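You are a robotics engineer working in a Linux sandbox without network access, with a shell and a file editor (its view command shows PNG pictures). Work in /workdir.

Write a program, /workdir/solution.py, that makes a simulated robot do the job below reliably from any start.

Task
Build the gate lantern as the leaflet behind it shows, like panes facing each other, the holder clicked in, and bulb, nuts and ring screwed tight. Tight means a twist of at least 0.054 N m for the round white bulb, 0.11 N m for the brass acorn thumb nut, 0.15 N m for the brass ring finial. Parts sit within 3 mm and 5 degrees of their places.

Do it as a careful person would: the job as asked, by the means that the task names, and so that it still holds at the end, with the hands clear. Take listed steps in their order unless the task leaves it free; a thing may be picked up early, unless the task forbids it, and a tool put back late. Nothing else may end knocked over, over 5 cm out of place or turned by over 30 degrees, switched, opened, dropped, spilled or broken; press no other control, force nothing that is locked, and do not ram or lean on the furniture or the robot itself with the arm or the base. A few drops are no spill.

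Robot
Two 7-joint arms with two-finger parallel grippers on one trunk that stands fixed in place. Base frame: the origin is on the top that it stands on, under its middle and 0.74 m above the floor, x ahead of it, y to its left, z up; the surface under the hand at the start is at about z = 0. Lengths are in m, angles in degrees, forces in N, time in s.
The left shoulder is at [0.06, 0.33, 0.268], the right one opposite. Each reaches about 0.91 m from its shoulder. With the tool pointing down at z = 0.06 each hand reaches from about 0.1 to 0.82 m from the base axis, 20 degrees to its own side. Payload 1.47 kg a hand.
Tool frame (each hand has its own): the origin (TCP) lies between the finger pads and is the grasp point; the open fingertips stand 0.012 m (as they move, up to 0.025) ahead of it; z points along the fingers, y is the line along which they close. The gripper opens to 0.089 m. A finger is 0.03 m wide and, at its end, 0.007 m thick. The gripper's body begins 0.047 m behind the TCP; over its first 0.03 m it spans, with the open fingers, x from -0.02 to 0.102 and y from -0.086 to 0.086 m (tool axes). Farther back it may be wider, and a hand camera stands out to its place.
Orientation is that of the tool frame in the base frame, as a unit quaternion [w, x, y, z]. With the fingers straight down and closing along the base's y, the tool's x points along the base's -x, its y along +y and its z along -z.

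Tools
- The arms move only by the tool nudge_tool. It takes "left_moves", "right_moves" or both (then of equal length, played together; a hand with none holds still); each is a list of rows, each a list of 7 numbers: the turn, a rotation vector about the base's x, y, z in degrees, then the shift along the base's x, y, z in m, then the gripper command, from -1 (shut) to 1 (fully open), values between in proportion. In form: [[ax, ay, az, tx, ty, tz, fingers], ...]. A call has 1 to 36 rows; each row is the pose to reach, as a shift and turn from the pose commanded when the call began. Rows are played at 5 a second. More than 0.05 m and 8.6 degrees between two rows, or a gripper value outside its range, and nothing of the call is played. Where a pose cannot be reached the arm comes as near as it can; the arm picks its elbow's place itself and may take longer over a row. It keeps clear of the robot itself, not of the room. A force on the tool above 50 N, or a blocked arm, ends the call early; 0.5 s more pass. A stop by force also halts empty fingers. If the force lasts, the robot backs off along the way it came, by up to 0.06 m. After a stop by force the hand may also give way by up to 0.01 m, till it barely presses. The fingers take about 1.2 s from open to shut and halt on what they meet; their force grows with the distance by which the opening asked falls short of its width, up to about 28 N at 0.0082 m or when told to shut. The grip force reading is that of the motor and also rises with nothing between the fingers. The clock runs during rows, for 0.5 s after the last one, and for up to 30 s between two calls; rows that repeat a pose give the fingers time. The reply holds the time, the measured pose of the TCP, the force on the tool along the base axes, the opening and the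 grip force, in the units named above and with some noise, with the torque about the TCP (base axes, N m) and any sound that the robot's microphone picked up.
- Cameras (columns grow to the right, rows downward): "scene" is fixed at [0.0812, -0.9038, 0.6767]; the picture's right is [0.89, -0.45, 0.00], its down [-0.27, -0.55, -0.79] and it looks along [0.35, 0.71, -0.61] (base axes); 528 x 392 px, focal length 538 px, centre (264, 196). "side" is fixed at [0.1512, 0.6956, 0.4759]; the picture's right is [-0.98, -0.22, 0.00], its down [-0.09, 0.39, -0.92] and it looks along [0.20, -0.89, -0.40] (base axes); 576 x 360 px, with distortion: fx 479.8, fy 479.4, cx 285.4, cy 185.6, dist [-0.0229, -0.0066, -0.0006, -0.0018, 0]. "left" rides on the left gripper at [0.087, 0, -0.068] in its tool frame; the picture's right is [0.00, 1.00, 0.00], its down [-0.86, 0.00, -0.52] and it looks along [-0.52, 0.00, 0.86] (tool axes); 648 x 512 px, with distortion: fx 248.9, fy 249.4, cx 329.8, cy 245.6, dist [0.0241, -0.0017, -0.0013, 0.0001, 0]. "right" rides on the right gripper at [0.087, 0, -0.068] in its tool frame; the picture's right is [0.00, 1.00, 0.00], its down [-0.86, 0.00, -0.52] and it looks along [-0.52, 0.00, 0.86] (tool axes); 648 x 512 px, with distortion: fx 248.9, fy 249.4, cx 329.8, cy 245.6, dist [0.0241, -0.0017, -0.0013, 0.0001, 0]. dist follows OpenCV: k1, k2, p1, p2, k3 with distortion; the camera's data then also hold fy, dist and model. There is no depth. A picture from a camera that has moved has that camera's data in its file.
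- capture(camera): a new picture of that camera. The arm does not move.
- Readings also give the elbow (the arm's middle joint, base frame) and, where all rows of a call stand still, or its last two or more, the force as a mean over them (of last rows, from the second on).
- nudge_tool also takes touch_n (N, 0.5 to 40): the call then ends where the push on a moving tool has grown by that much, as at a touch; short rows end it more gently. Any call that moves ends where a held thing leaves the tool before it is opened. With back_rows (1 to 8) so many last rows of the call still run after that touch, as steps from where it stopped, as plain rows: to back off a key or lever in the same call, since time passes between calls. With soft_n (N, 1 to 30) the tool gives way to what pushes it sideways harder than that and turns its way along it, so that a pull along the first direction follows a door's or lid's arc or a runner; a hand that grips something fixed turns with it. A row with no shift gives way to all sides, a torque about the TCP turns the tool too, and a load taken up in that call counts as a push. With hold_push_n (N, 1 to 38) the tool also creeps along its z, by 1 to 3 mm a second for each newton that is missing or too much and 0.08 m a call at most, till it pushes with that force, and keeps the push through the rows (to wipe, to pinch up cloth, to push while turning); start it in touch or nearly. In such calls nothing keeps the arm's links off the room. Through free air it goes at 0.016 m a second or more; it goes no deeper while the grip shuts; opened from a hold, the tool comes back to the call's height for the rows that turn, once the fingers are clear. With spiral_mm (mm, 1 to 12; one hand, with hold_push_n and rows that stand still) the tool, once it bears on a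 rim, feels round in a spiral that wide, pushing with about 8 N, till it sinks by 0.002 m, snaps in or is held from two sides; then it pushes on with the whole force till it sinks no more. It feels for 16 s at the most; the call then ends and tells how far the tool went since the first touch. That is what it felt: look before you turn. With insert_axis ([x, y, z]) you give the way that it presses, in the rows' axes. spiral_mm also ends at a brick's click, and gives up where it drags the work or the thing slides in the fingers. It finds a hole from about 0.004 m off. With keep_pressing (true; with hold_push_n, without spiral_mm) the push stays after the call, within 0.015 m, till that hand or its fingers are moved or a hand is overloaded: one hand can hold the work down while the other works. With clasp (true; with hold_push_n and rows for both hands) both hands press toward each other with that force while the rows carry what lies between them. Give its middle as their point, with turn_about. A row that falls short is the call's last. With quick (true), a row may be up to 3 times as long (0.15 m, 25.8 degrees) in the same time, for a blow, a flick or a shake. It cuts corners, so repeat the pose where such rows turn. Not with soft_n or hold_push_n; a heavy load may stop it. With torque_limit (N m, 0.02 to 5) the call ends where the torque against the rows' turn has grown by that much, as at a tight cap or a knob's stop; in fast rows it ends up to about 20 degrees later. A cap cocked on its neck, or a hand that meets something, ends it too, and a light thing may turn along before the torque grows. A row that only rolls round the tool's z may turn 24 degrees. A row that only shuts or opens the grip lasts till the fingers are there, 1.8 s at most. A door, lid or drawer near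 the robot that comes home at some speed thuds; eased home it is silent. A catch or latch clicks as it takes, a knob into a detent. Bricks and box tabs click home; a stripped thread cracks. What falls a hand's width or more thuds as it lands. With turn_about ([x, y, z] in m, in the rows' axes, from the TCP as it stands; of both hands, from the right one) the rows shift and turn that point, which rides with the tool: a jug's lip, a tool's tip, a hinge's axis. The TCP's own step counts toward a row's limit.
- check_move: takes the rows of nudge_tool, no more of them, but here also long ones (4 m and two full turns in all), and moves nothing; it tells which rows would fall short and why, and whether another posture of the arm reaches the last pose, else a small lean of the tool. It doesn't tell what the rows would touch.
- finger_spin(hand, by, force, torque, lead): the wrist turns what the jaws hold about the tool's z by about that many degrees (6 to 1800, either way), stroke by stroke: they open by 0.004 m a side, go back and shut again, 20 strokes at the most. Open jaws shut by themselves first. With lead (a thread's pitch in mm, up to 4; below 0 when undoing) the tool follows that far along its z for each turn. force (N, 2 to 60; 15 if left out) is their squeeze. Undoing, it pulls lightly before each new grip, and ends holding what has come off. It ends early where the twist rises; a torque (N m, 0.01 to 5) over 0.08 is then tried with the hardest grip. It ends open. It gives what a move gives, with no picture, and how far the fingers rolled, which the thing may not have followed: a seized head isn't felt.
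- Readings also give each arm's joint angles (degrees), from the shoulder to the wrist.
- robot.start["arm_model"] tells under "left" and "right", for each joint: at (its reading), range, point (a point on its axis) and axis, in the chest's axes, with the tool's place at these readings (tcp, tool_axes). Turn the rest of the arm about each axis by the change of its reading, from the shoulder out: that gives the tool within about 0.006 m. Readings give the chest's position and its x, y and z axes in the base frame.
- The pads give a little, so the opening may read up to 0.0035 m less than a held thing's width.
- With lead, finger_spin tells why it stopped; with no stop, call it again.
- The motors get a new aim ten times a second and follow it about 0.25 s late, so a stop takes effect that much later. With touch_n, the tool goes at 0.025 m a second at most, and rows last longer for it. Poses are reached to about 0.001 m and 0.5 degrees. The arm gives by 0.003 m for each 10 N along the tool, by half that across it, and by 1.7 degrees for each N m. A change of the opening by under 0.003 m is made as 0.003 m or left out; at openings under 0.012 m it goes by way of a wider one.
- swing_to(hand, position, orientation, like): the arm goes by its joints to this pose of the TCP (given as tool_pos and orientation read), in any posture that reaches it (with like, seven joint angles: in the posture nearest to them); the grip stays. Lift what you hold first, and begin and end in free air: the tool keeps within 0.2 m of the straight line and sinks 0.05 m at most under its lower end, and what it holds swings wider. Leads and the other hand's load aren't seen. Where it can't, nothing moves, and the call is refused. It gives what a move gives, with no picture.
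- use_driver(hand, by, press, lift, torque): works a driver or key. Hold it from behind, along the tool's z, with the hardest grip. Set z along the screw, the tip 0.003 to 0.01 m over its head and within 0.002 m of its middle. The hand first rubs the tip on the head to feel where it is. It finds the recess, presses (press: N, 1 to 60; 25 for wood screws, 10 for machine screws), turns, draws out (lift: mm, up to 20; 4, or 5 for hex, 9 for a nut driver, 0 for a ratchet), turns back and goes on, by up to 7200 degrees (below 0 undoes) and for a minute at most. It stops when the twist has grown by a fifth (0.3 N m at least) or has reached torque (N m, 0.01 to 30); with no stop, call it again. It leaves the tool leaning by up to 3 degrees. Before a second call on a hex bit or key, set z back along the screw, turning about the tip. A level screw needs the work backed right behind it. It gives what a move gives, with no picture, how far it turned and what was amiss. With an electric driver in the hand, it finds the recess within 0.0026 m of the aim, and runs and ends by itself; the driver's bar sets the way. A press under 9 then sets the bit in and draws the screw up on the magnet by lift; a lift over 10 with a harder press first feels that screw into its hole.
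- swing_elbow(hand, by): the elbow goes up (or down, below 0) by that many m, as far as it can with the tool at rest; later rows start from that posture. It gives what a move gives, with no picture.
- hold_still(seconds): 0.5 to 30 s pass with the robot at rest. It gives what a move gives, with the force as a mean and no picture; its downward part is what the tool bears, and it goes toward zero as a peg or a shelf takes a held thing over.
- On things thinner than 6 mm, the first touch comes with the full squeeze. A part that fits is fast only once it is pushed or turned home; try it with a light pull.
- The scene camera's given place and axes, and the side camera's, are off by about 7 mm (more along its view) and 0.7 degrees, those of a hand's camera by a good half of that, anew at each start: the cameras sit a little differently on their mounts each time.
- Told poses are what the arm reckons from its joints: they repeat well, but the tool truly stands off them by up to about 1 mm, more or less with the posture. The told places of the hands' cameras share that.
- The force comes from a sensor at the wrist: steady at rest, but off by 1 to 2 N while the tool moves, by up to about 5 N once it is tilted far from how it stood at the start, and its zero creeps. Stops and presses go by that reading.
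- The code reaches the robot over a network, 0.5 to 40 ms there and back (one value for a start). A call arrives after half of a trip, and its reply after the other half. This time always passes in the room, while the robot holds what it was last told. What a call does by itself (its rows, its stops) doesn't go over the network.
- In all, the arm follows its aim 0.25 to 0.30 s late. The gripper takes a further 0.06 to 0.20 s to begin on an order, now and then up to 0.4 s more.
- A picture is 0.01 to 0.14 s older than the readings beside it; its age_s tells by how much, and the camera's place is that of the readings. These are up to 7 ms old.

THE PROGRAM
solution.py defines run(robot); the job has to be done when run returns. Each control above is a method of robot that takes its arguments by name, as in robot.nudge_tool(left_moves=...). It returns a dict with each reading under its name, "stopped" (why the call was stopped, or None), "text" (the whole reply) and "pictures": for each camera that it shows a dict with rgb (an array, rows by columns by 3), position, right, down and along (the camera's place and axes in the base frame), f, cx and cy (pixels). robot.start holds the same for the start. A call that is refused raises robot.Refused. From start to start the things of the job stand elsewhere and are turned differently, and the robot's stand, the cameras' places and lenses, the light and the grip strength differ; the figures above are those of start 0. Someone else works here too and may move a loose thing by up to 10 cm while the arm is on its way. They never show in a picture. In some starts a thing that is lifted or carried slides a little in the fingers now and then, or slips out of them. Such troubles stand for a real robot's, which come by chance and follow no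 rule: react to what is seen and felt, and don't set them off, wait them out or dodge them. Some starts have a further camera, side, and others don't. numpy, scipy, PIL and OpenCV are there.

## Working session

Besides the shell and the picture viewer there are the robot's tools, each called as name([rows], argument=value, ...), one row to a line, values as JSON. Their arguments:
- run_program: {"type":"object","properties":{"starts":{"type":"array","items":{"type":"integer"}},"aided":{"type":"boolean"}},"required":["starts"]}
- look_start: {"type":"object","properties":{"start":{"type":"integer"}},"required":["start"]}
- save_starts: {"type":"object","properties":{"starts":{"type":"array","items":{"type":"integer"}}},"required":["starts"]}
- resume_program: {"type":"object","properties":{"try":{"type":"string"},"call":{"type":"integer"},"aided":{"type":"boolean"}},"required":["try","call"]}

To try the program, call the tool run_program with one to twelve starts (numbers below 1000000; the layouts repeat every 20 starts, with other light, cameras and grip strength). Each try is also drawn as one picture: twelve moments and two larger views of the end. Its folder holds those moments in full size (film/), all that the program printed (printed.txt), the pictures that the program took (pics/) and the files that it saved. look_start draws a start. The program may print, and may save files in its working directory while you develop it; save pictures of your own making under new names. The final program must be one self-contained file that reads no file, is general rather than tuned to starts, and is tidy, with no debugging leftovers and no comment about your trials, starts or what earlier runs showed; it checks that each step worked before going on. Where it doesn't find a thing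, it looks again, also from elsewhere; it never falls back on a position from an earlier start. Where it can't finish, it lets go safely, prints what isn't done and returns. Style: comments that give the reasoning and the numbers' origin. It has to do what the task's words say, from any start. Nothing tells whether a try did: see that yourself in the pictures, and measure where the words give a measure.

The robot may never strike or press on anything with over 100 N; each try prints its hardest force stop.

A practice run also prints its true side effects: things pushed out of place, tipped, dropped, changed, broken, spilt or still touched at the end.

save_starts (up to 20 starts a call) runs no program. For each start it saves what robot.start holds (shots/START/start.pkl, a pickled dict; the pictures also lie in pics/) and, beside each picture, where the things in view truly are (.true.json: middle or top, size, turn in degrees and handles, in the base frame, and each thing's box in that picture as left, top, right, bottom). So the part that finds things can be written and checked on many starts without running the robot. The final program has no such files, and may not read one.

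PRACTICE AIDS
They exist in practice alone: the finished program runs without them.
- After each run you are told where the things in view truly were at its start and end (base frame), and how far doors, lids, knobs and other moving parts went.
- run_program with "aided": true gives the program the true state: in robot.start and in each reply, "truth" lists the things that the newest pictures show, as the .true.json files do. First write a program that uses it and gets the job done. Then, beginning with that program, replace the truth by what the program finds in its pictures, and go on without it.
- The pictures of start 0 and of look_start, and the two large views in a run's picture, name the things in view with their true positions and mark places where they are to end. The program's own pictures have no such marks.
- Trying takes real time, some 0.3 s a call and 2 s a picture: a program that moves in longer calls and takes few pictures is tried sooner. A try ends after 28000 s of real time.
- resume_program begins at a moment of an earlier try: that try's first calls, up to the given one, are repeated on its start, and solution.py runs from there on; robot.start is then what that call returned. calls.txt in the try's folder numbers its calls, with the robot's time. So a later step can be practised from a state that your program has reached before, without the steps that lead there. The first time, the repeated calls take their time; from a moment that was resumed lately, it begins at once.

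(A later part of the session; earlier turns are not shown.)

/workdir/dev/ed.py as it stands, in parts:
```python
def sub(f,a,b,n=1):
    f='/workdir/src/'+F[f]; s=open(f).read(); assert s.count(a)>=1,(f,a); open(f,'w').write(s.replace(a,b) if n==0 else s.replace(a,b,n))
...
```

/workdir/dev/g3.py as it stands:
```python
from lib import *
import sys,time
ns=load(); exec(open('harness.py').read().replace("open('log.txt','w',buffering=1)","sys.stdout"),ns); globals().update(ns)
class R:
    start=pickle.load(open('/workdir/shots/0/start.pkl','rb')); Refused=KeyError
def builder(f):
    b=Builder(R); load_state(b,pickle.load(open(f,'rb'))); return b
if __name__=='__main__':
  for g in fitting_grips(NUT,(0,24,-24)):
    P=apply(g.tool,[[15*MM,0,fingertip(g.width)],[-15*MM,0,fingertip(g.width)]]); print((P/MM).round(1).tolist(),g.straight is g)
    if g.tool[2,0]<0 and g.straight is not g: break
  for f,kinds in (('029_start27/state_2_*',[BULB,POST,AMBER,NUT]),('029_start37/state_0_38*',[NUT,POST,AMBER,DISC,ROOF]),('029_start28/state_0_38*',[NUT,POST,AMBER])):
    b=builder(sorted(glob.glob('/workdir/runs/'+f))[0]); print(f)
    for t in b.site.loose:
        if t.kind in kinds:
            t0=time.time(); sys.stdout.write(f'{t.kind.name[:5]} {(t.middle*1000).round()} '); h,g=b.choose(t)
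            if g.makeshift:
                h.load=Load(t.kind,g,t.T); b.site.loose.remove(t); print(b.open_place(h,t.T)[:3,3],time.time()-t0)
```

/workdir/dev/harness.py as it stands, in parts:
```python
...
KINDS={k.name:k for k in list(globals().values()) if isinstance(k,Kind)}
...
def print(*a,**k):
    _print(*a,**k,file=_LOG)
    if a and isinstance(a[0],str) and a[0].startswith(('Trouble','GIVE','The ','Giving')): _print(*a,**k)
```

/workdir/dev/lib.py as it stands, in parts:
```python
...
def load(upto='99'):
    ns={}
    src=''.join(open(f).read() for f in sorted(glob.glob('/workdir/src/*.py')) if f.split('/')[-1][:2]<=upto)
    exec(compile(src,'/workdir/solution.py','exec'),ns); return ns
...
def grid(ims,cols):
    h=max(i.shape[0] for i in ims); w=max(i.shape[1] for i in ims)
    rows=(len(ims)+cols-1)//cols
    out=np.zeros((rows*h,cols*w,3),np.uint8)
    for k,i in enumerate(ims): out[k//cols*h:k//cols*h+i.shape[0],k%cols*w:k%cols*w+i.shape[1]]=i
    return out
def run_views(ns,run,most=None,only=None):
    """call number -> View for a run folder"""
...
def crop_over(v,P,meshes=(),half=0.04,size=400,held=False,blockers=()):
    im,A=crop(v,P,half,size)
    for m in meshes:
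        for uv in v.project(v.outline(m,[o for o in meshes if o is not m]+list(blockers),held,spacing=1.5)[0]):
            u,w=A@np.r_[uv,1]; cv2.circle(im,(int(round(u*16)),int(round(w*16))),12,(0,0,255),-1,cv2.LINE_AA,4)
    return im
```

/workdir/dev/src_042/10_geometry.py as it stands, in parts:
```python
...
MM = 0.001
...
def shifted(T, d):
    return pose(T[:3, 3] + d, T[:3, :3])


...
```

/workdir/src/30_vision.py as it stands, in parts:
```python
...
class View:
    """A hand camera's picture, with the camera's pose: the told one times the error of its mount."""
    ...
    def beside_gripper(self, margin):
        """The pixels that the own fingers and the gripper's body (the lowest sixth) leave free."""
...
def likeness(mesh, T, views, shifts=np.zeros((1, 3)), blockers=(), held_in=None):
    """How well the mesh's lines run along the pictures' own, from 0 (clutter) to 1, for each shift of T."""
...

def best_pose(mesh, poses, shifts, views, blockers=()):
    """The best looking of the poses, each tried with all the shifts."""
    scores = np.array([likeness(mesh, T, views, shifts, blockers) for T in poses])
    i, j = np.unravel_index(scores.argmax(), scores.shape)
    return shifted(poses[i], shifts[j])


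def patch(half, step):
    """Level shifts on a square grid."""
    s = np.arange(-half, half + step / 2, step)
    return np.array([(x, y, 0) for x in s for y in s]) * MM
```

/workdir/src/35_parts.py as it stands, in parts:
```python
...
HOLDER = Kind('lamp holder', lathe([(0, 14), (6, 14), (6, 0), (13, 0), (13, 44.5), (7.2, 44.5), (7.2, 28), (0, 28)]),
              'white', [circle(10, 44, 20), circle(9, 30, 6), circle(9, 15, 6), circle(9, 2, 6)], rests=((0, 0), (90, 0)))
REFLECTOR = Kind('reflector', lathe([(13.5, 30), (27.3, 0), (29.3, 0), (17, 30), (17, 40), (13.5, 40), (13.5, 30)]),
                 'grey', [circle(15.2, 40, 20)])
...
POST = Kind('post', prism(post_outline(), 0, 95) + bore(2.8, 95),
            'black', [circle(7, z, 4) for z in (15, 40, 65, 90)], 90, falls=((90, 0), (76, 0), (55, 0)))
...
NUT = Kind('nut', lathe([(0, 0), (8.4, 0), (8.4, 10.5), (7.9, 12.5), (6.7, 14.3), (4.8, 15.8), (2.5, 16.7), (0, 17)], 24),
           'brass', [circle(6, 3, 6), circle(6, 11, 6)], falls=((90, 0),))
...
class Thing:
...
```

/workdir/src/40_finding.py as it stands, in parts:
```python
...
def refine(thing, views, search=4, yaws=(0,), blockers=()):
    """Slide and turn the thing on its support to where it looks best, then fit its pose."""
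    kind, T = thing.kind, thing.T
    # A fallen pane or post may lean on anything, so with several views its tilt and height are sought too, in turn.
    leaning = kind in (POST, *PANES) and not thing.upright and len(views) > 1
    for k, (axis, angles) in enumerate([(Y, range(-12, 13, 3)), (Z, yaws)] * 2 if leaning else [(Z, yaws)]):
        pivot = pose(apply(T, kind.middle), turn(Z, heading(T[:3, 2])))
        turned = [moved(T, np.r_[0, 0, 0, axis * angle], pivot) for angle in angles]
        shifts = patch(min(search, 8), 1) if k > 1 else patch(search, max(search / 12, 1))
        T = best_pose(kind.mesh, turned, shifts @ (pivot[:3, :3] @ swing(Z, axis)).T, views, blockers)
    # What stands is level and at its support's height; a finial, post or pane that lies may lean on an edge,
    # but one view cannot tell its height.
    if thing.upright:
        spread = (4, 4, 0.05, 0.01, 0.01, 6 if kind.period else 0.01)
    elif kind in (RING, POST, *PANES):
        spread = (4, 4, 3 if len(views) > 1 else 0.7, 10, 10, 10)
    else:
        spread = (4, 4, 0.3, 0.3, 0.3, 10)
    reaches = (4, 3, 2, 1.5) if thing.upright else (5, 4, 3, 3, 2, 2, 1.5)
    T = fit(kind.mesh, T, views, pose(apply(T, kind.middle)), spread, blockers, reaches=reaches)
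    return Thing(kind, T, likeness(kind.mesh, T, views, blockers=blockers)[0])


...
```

View /workdir/v/q1.png

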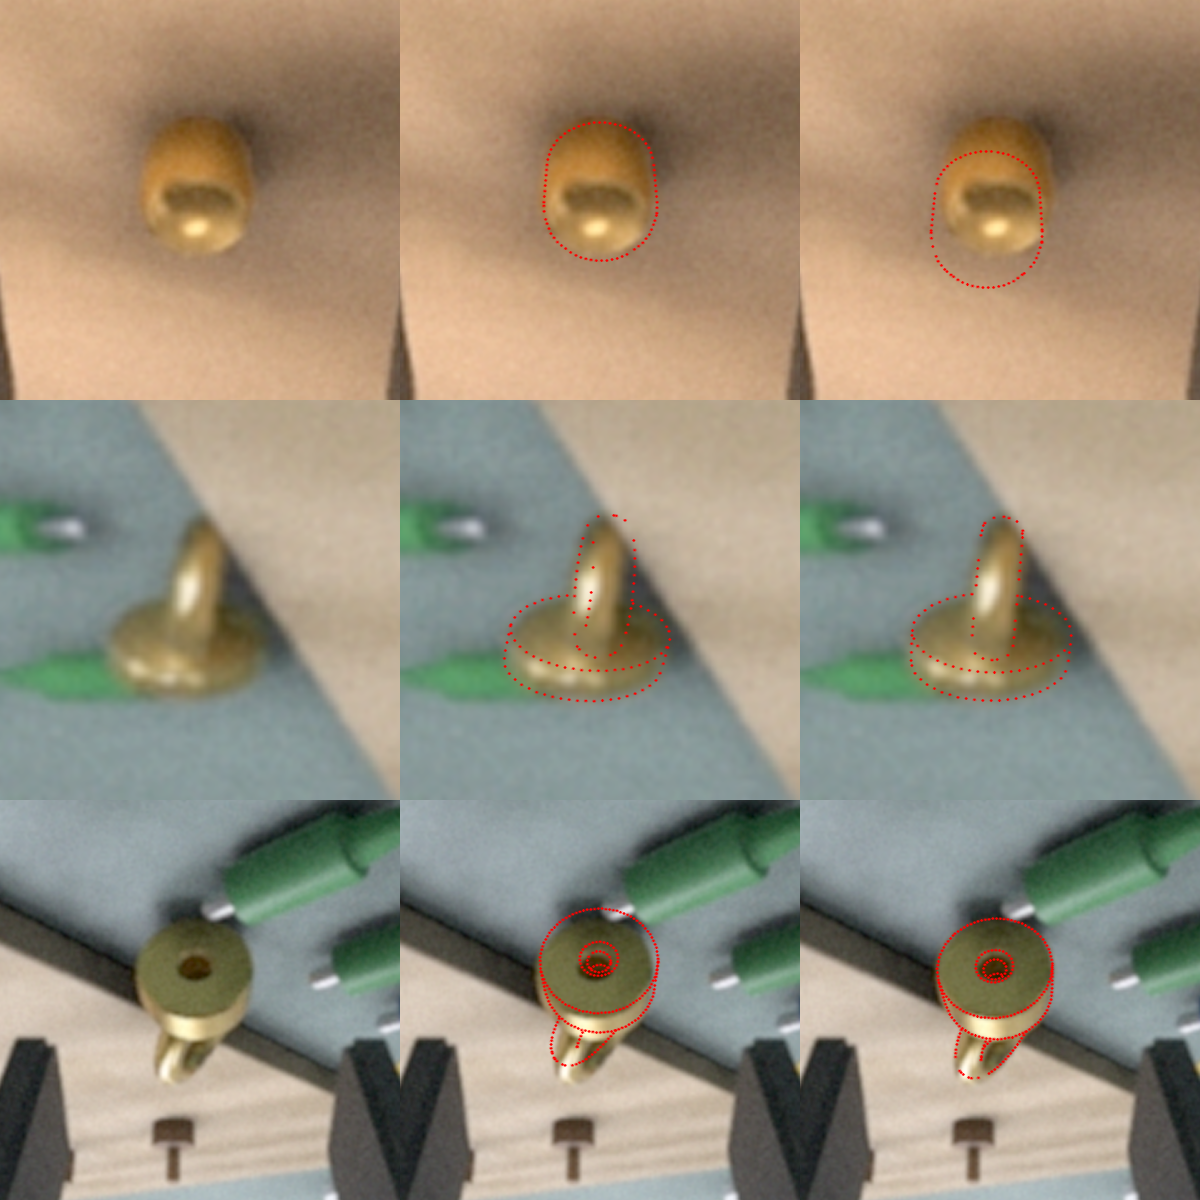

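```bash
cd /workdir/dev && cat > q2.py <<'EOF'
import glob,re,collections,numpy as np
D=collections.defaultdict(list)
for f in sorted(glob.glob('/workdir/runs/0[34]*/log.txt')):
    run=f.split('/')[-2]
    if run<'032': continue
    seat=None;cap=None;st=None
    for l in open(f):
        if l.startswith('STATE'): st=l.split()[1]
        if l.startswith('== SEAT'): seat=' '.join(l.split()[3:]); k=0
        m=re.match(r'\s+\[(\d+)\] capture',l)
        if m: cap=int(m[1])
        m=re.match(r'  seen \[(.*?)\] \[(.*?)\] (\S+)',l)
        if m:
            d=np.array(m[1].split(),float); D[seat].append((float(m[3]),np.linalg.norm(d),run,st,cap,k)); k+=1
for s,v in D.items():
    m=np.array([x[0] for x in v]); d=np.array([x[1] for x in v])
    print(s,len(v),'merit',np.percentile(m,[0,5,25,50]).round(2),'shift',np.percentile(d,[50,95,100]).round(1))
    print('    ',[(x[0],round(float(x[1]),1),*x[2:]) for x in sorted(v)[:3]])
import pickle; pickle.dump(dict(D),open('/tmp/seen.pkl','wb'))
EOF
python q2.py | cut -c1-250; grep -h -A3 "peck.*entry 9.0" /workdir/runs/042_start6[89]/log.txt | grep -E "peck|stroke" | head -24 | cut -c1-150
```

```text
lamp holder 43 merit [-0.04  0.48  0.56  0.65] shift [0.9 4.2 7.5]
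     [(-0.04, 4.3, '032_start59', '0_40', 60, 1), (0.0, 7.5, '037_start55', '0_42', 48, 0), (0.48, 5.4, '032_start59', '0_129', 151, 1)]
reflector 36 merit [-0.01  0.46  0.6   0.64] shift [1.  3.6 6.7]
     [(-0.01, 6.7, '032_start44', '1_65', 67, 0), (0.14, 5.9, '037_start72', '1_85', 89, 0), (0.57, 0.4, '043_start81', '1_71', 74, 0)]
bulb 36 merit [0.51 0.58 0.68 0.72] shift [1.3 4.5 8.3]
     [(0.51, 3.9, '042_start86', '2_103', 106, 0), (0.56, 2.7, '037_start66', '2_105', 110, 0), (0.59, 1.0, '042_start86', '2_144', 146, 0)]
post 157 merit [0.24 0.51 0.61 0.64] shift [0.7 3.6 8.9]
     [(0.24, 8.9, '043_start81', '6_400', 405, 0), (0.27, 5.0, '043_start81', '6_360', 365, 0), (0.27, 5.0, '043_start81', '6_444', 449, 0)]
amber pane 76 merit [0.71 0.73 0.76 0.79] shift [0.8 1.6 1.7]
     [(0.71, 1.2, '043_start85', '8_506', 509, 0), (0.72, 1.0, '032_start45', '7_173', 175, 0), (0.72, 1.1, '043_start85', '8_465', 468, 0)]
opal pane 73 merit [0.4  0.61 0.78 0.82] shift [0.9 3.7 9.1]
     [(0.4, 2.6, '037_start49', '10_412', 422, 3), (0.41, 3.1, '037_start49', '10_412', 418, 1), (0.47, 9.1, '037_start49', '10_526', 531, 0)]
top frame 30 merit [0.6  0.62 0.67 0.74] shift [0.6 1.3 2.9]
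     [(0.6, 1.2, '042_start62', '11_255', 259, 0), (0.61, 0.5, '037_start66', '11_285', 291, 0), (0.63, 0.7, '032_start45', '11_235', 240, 1)]
nut 134 merit [-0.01  0.28  0.5   0.57] shift [1.  3.9 5.7]
     [(-0.01, 0.1, '043_start87', '15_834', 837, 0), (0.05, 4.9, '043_start87', '14_599', 601, 0), (0.05, 5.0, '042_start92', '15_474', 477, 0)]
roof 24 merit [0.57 0.58 0.6  0.62] shift [0.5 2.6 2.8]
     [(0.57, 1.0, '043_start84', '16_964', 967, 0), (0.58, 0.2, '032_start44', '16_463', 465, 0), (0.58, 0.6, '042_start71', '16_585', 587, 0)]
rain disc 24 merit [0.51 0.51 0.53 0.56] shift [1.2 2.3 3.2]
     [(0.51, 0.7, '037_start67', '17_497', 500, 0), (0.51, 1.4, '032_start48', '17_471', 473, 0), (0.52, 1.0, '032_start44', '17_546', 548, 0)]
ring finial 50 merit [0.14 0.47 0.55 0.59] shift [ 2.2  4.9 10.8]
     [(0.14, 6.1, '032_start52', '18_579', 585, 2), (0.45, 0.8, '042_start68', '18_492', 519, 1), (0.46, 5.3, '043_start84', '18_1142', 1147, 0)]
None 97 merit [0.01 0.24 0.53 0.62] shift [0.9 6.3 8.8]
     [(0.01, 4.2, '036_start35', None, 83, 57), (0.06, 6.3, '034_start34', None, 47, 2), (0.09, 3.6, '034_start34', None, 42, 1)]
  peck [-0.7 -0.1] short 4.9 entry 9.0
  stroke 40 8 {} 4.9 [-0.9 -0.1  3.4] [0.02 0.06 0.  ] False
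  peck [-0.7 -0.3] short 5.0 entry 9.0
  stroke 40 8 {} 4.8 [-2.  -3.6  4.2] [-0.09 -0.08  0.  ] False
  peck [-0.7  0.1] short 5.0 entry 9.0
  stroke 40 8 {} 5.0 [-0.4 -0.5  2.5] [ 0.   -0.03 -0.01] False
  peck [-0.5 -0.4] short 4.2 entry 9.0
  stroke 40 8 {} 4.0 [ 3.2 -0.8  2.4] [ 0.03  0.03 -0.03] False
  peck [-0.4  0.4] short 5.2 entry 9.0
  stroke 40 8 {} 4.2 [-0.8 -3.1  1.3] [ 0.11 -0.01  0.02] False
  peck [ 0.4 -0.2] short 5.9 entry 9.0
  stroke 40 8 {} 5.7 [-0.9 -1.3  2.6] [ 0.14 -0.01  0.03] False
  peck [-0.4 -0.5] short 5.1 entry 9.0
  stroke 40 8 {} 5.1 [-0.8 -1.8  3.1] [0.13 0.01 0.04] False
  peck [-0.7  0.4] short 6.3 entry 9.0
  stroke 40 8 {} 4.1 [ 2.2 -3.1  1.5] [ 0.16 -0.03  0.04] False
```

```bash
cd /workdir/dev && ls ../runs/042_start92/pics | head -8; cat > q3.py <<'EOF'
from g3 import *
import os
D=pickle.load(open('/tmp/seen.pkl','rb'))
cases=[]
for name,kind,cut in (('nut',NUT,0.53),('post',POST,0.56),('reflector',REFLECTOR,0.58),('lamp holder',HOLDER,0.55)):
    for m,d,run,st,cap,k in sorted(D[name]):
        if m>cut or m<0.2 or k or run=='043_start81' or not os.path.exists(f'/workdir/runs/{run}/state_{st}.pkl'): continue
        b=builder(f'/workdir/runs/{run}/state_{st}.pkl'); v=run_views(ns,run,only={cap}).get(cap)
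        if v is None: continue
        t=min((t for t in b.site.loose if t.kind is kind),key=lambda t:np.linalg.norm((t.middle-v.tool[:3,3])[:2]))
        if not t.upright: continue
        v.__dict__.pop('grain',None)
        cases.append((name,run,cap,m,t.T,v.raw,{k:x for k,x in v.__dict__.items() if k not in('smooth','raw','free')}))
print(len(cases)); pickle.dump(cases,open('/tmp/cases.pkl','wb'))
EOF
PYTHONPATH=.:$PYTHONPATH python q3.py; cat > q4.py <<'EOF'
from g3 import *
cases=pickle.load(open('/tmp/cases.pkl','rb')); ims=[]; rng=np.random.default_rng(0); bad=0; t0=time.time()
for name,run,cap,m,T,raw,d in cases:
    v=View.__new__(View); v.__dict__.update(d); v.raw=raw; v.smooth=cv2.GaussianBlur(raw.astype(np.float32),(0,0),0.6); v.free=v.beside_gripper(2)
    kind=KINDS[name]; out=[]
    for k in range(6):
        t=Thing(kind,shifted(T,np.r_[rng.uniform(-2,2,2),0]*MM*(k>0)))
        s=refine(t,[v],5,(-4,-2,0,2,4) if kind.period else (0,)); out.append([*((s.T-T)[:2,3]/MM),s.merit])
    out=np.array(out); sp=np.ptp(out[:,:2],axis=0).max(); bad+=sp>1
    if sp>1 or out[:,2].min()<0.42:
        print(name,run,cap,m,out.round(2).tolist())
        ims.append(crop_over(v,t.middle,[s.mesh],0.025,300))
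print(bad,len(cases),time.time()-t0); cv2.imwrite('/workdir/v/q4.png',grid(ims[:12],4))
EOF
PYTHONPATH=.:$PYTHONPATH python q4.py | cut -c1-230
```

```text
000_left.json
000_left.png
000_right.json
000_right.png
000_scene.json
000_scene.png
000_side.json
000_side.png
51
nut 032_start58 500 0.24 [[-2.66, 1.91, 0.32], [-2.7, 1.73, 0.32], [-1.58, 2.06, 0.28], [-2.55, 1.93, 0.32], [-1.94, 1.37, 0.29], [-2.7, -2.0, 0.24]]
nut 032_start58 465 0.28 [[-1.27, 0.58, 0.29], [-1.27, 0.04, 0.26], [-1.3, 0.29, 0.27], [-1.72, 1.23, 0.34], [-2.5, -2.14, 0.3], [-1.39, 0.79, 0.31]]
nut 032_start58 429 0.28 [[-2.31, -1.32, 0.29], [-1.17, 0.91, 0.33], [-1.12, 1.2, 0.34], [-0.99, 1.12, 0.33], [-1.09, 1.23, 0.34], [-1.1, 1.13, 0.34]]
nut 032_start58 617 0.3 [[-3.49, 0.99, 0.31], [-2.74, 1.44, 0.3], [-3.08, 0.98, 0.29], [-3.04, 0.98, 0.29], [-3.37, 1.2, 0.3], [-2.74, 1.47, 0.3]]
nut 032_start58 652 0.36 [[-1.91, 0.82, 0.33], [-1.78, 0.89, 0.33], [-1.85, 0.74, 0.32], [-2.31, -0.62, 0.3], [-1.78, 0.64, 0.31], [-1.78, 0.77, 0.32]]
nut 043_start87 784 0.36 [[-5.73, 0.62, 0.36], [1.08, 0.52, 0.39], [-5.85, 0.5, 0.36], [1.07, 0.54, 0.39], [1.14, 0.45, 0.38], [1.1, 0.5, 0.39]]
nut 032_start57 506 0.37 [[-2.0, -0.27, 0.37], [-1.97, -0.26, 0.37], [-1.97, -0.26, 0.37], [-1.98, -0.27, 0.37], [-1.97, -0.26, 0.37], [-1.99, -0.27, 0.37]]
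nut 043_start87 735 0.37 [[-4.92, 0.09, 0.37], [0.63, 0.52, 0.41], [0.64, 0.52, 0.41], [0.65, 0.51, 0.41], [0.64, 0.5, 0.41], [0.65, 0.52, 0.41]]
nut 032_start58 537 0.38 [[-2.29, 0.96, 0.33], [-2.43, -1.29, 0.26], [-1.86, 0.91, 0.3], [-2.49, 0.34, 0.36], [-2.89, 1.85, 0.35], [-2.45, 1.68, 0.37]]
nut 032_start48 328 0.41 [[-1.13, 0.53, 0.41], [-1.13, 0.55, 0.41], [-1.13, 0.53, 0.41], [-1.13, 0.54, 0.41], [-1.12, 0.51, 0.41], [-1.13, 0.52, 0.41]]
nut 032_start58 577 0.47 [[-0.75, 0.07, 0.47], [-1.41, 0.42, 0.47], [-1.77, 0.76, 0.47], [-0.84, 0.44, 0.46], [-0.8, 0.11, 0.47], [-0.75, 0.33, 0.47]]
nut 032_start57 367 0.5 [[1.49, 0.27, 0.49], [1.46, 0.3, 0.5], [1.52, 0.26, 0.5], [1.51, 0.26, 0.5], [-1.39, 1.84, 0.5], [1.48, 0.28, 0.49]]
lamp holder 037_start67 48 0.55 [[-0.18, -0.36, 0.55], [-0.29, -0.14, 0.56], [-0.17, -0.34, 0.55], [-0.42, 0.07, 0.57], [-0.61, 1.03, 0.54], [-0.35, -0.03, 0.57]]
10 51 3.741126298904419
```

View /workdir/v/q4.png

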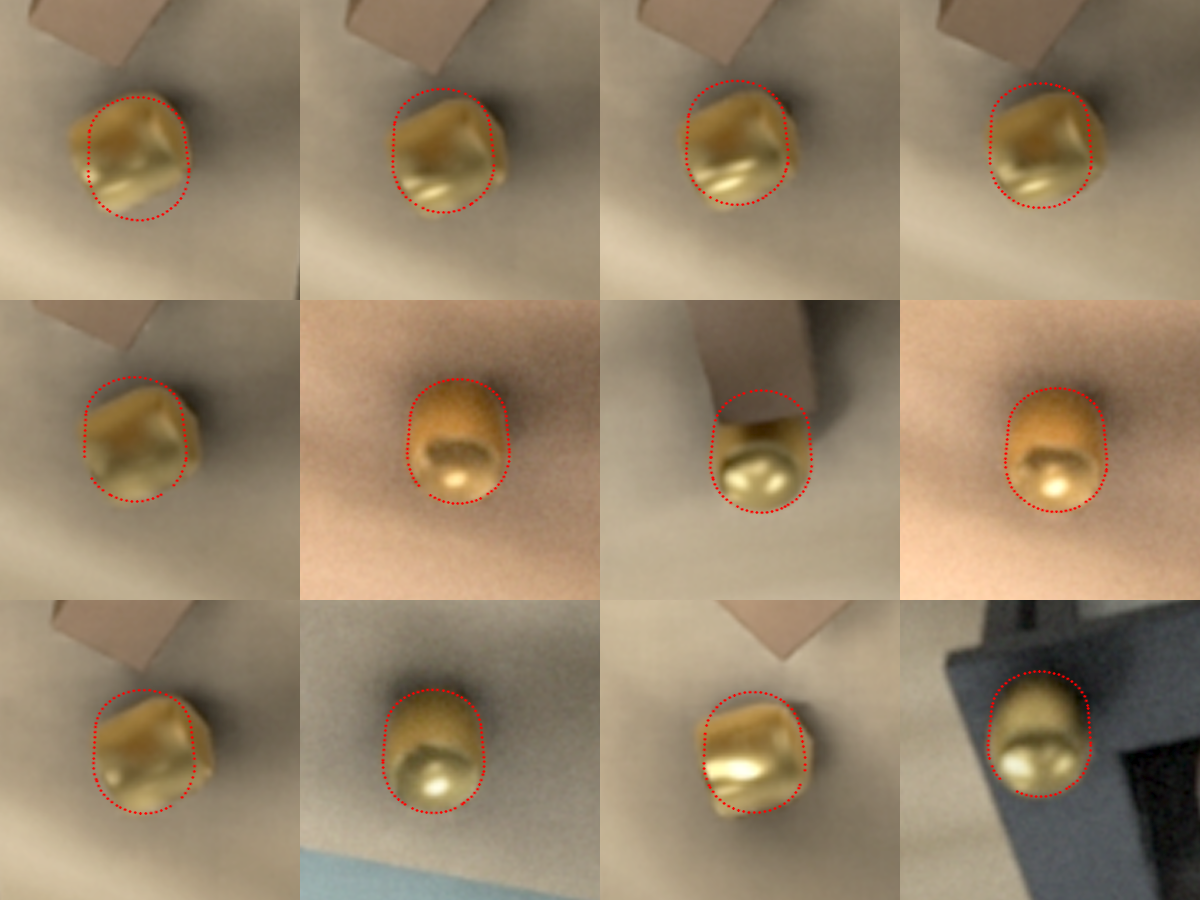

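```bash
cd /workdir/dev && cat ed.py && cat > e60.py <<'EOF'
from ed import *
sub('30','''def best_pose(mesh, poses, shifts, views, blockers=()):
    """The best looking of the poses, each tried with all the shifts."""
    scores = np.array([likeness(mesh, T, views, shifts, blockers) for T in poses])
''','''def best_pose(mesh, poses, shifts, views, blockers=()):
    """The best looking of the poses, each tried with all the shifts. Where two look much alike, as the outline
    of a shiny part and a reflection in it can, the lesser shift wins."""
    cost = np.linalg.norm(shifts, axis=1)
    scores = np.array([likeness(mesh, T, views, shifts, blockers) for T in poses]) - 0.05 * cost / cost.max()
''')
sub('40','patch(search, max(search / 12, 1))','patch(search, max(search / 12, 1 if len(views) > 1 else 0.5))')
EOF
PYTHONPATH=.:$PYTHONPATH python e60.py; PYTHONPATH=.:$PYTHONPATH python q4.py | grep -v start58 | cut -c1-230
```

```text
def sub(f,a,b,n=1):
    f='/workdir/src/'+F[f]; s=open(f).read(); assert s.count(a)>=1,(f,a); open(f,'w').write(s.replace(a,b) if n==0 else s.replace(a,b,n))
def between(f,a,b,new):
    f='/workdir/src/'+F[f]; s=open(f).read(); i=s.index(a); j=s.index(b,i) if b else len(s); open(f,'w').write(s[:i]+new+s[j:])
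import os
F={int(n[:2]):n for n in os.listdir('/workdir/src')}
nut 043_start87 784 0.36 [[-5.73, 0.62, 0.36], [1.08, 0.52, 0.39], [-5.85, 0.5, 0.36], [1.07, 0.54, 0.39], [1.14, 0.45, 0.38], [1.1, 0.5, 0.39]]
nut 032_start57 506 0.37 [[-2.0, -0.27, 0.37], [-1.97, -0.26, 0.37], [-1.97, -0.26, 0.37], [-1.98, -0.27, 0.37], [-1.97, -0.26, 0.37], [-1.99, -0.27, 0.37]]
nut 043_start87 735 0.37 [[-4.92, 0.09, 0.37], [0.63, 0.52, 0.41], [0.64, 0.52, 0.41], [0.65, 0.51, 0.41], [0.64, 0.5, 0.41], [0.65, 0.52, 0.41]]
nut 032_start48 328 0.41 [[-1.13, 0.53, 0.41], [-1.13, 0.55, 0.41], [-1.13, 0.53, 0.41], [-1.13, 0.54, 0.41], [-1.12, 0.51, 0.41], [-1.13, 0.52, 0.41]]
nut 032_start57 367 0.5 [[1.49, 0.27, 0.49], [1.46, 0.3, 0.5], [1.52, 0.26, 0.5], [1.51, 0.26, 0.5], [-1.39, 1.84, 0.5], [1.48, 0.28, 0.49]]
lamp holder 037_start67 48 0.55 [[-0.18, -0.36, 0.55], [-0.29, -0.14, 0.56], [-0.17, -0.34, 0.55], [-0.42, 0.07, 0.57], [-0.61, 1.03, 0.54], [-0.35, -0.03, 0.57]]
10 51 3.7684993743896484Traceback (most recent call last):
  File "/workdir/dev/e60.py", line 2, in <module>
    sub('30','''def best_pose(mesh, poses, shifts, views, blockers=()):
    ~~~^^^^^^^^^^^^^^^^^^^^^^^^^^^^^^^^^^^^^^^^^^^^^^^^^^^^^^^^^^^^^^^^
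        """The best looking of the poses, each tried with all the shifts."""
        ^^^^^^^^^^^^^^^^^^^^^^^^^^^^^^^^^^^^^^^^^^^^^^^^^^^^^^^^^^^^^^^^^^^^
    ...<5 lines>...
        scores = np.array([likeness(mesh, T, views, shifts, blockers) for T in poses]) - 0.05 * cost / cost.max()
        ^^^^^^^^^^^^^^^^^^^^^^^^^^^^^^^^^^^^^^^^^^^^^^^^^^^^^^^^^^^^^^^^^^^^^^^^^^^^^^^^^^^^^^^^^^^^^^^^^^^^^^^^^
    ''')
    ^^^^
  File "/workdir/dev/ed.py", line 2, in sub
    f='/workdir/src/'+F[f]; s=open(f).read(); assert s.count(a)>=1,(f,a); open(f,'w').write(s.replace(a,b) if n==0 else s.replace(a,b,n))
                      ~^^^
KeyError: '30'
```

View /workdir/runs/043_start81/film.png

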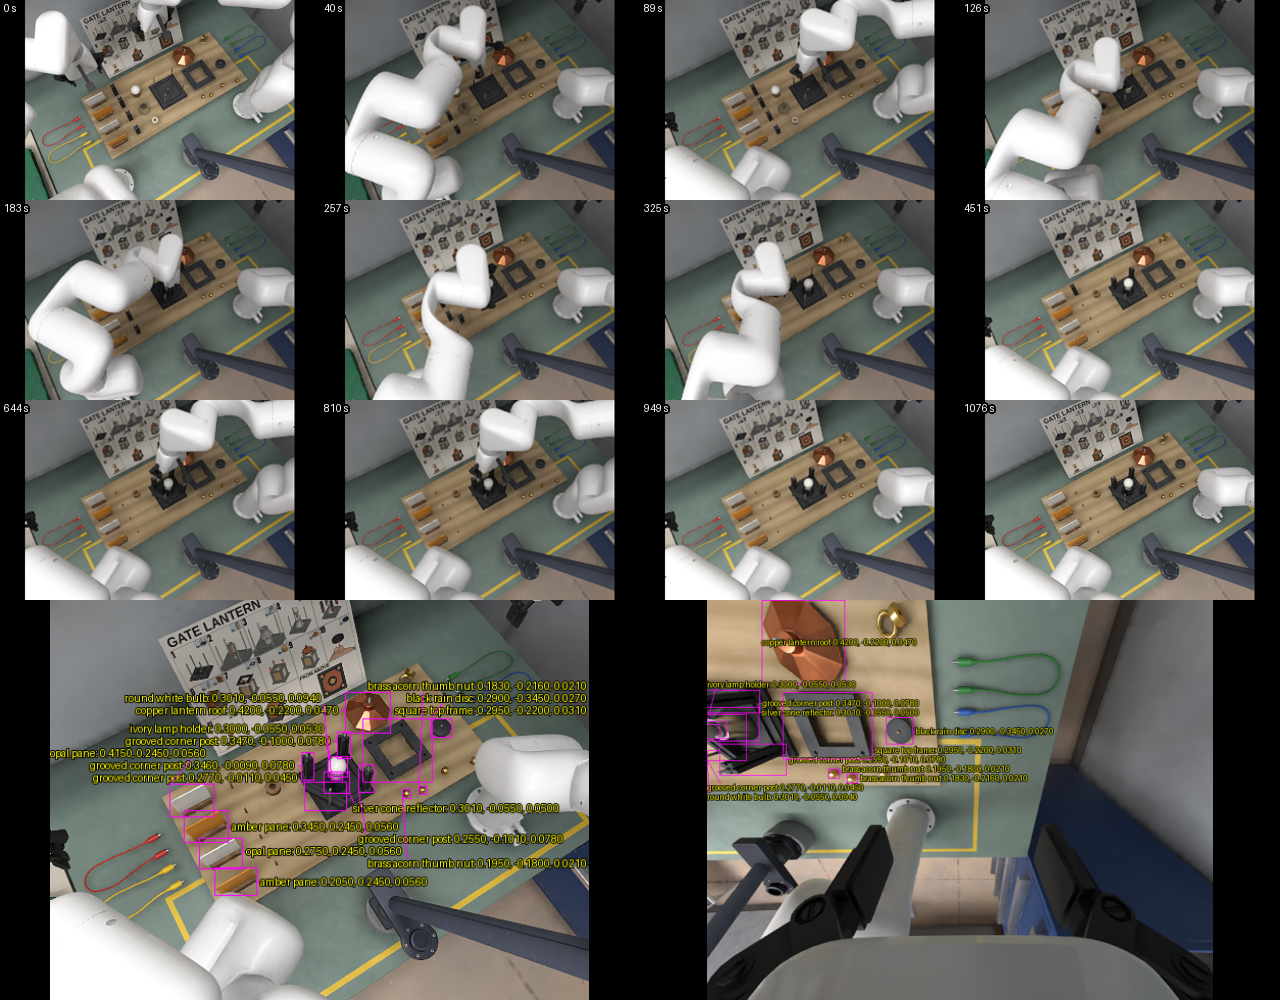

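```bash
cd /workdir/dev && sed -i "s/sub('30'/sub(30/; s/sub('40'/sub(40/" e60.py && PYTHONPATH=.:$PYTHONPATH python e60.py; PYTHONPATH=.:$PYTHONPATH python q4.py | grep -v start58 | cut -c1-230; grep -n "FELL\|FORCED" ../runs/043_start81/log.txt | tail -6 | cut -c1-330
```

```text
nut 043_start87 784 0.36 [[1.13, 0.5, 0.38], [1.1, 0.51, 0.38], [-5.63, 0.89, 0.35], [1.11, 0.5, 0.38], [1.1, 0.5, 0.38], [1.1, 0.5, 0.39]]
nut 032_start57 506 0.37 [[-1.97, -0.27, 0.37], [-1.97, -0.26, 0.37], [-1.98, -0.27, 0.37], [-1.97, -0.26, 0.37], [-1.97, -0.27, 0.37], [-1.97, -0.27, 0.37]]
nut 043_start87 735 0.37 [[0.63, 0.5, 0.41], [0.63, 0.52, 0.41], [0.62, 0.51, 0.41], [0.63, 0.5, 0.41], [0.62, 0.51, 0.41], [0.62, 0.5, 0.41]]
nut 032_start48 328 0.41 [[-1.13, 0.53, 0.41], [-1.13, 0.55, 0.41], [-1.12, 0.52, 0.41], [-1.12, 0.54, 0.41], [-1.13, 0.52, 0.41], [-1.13, 0.56, 0.41]]
nut 032_start57 367 0.5 [[1.54, 0.24, 0.5], [1.53, 0.25, 0.49], [1.52, 0.26, 0.5], [1.51, 0.26, 0.5], [1.52, 0.25, 0.5], [-2.54, 2.32, 0.47]]
4 51 4.541442155838013
312:    FELL [([0.346, -0.009, 0.078], -89.0, 0), ([0.275, 0.155, 0.06], -80.0, 0), ([0.345, 0.155, 0.06], -90.0, 0), ([0.415, 0.155, 0.06], -90.0, 0)]
371:Trouble-FORCED post at [273. -46. 211.] from lantern [-26.   9.]
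373:    FELL [([0.346, -0.009, 0.078], -89.0, 0), ([0.347, -0.1, 0.078], -90.0, 0), ([0.277, -0.011, 0.045], 120.0, 90), ([0.415, 0.155, 0.06], -90.0, 0)]
382:    FELL [([0.346, -0.009, 0.078], -89.0, 0), ([0.347, -0.1, 0.078], -90.0, 0), ([0.277, -0.011, 0.045], 120.0, 90), ([0.415, 0.155, 0.06], -90.0, 0)]
394:    FELL [([0.346, -0.009, 0.078], -89.0, 0), ([0.347, -0.1, 0.078], -90.0, 0), ([0.277, -0.011, 0.045], 120.0, 90), ([0.415, 0.155, 0.06], -90.0, 0)]
407:    FELL [([0.346, -0.009, 0.078], -89.0, 0), ([0.347, -0.1, 0.078], -90.0, 0), ([0.277, -0.011, 0.045], 120.0, 90), ([0.415, 0.155, 0.06], -90.0, 0)]
```

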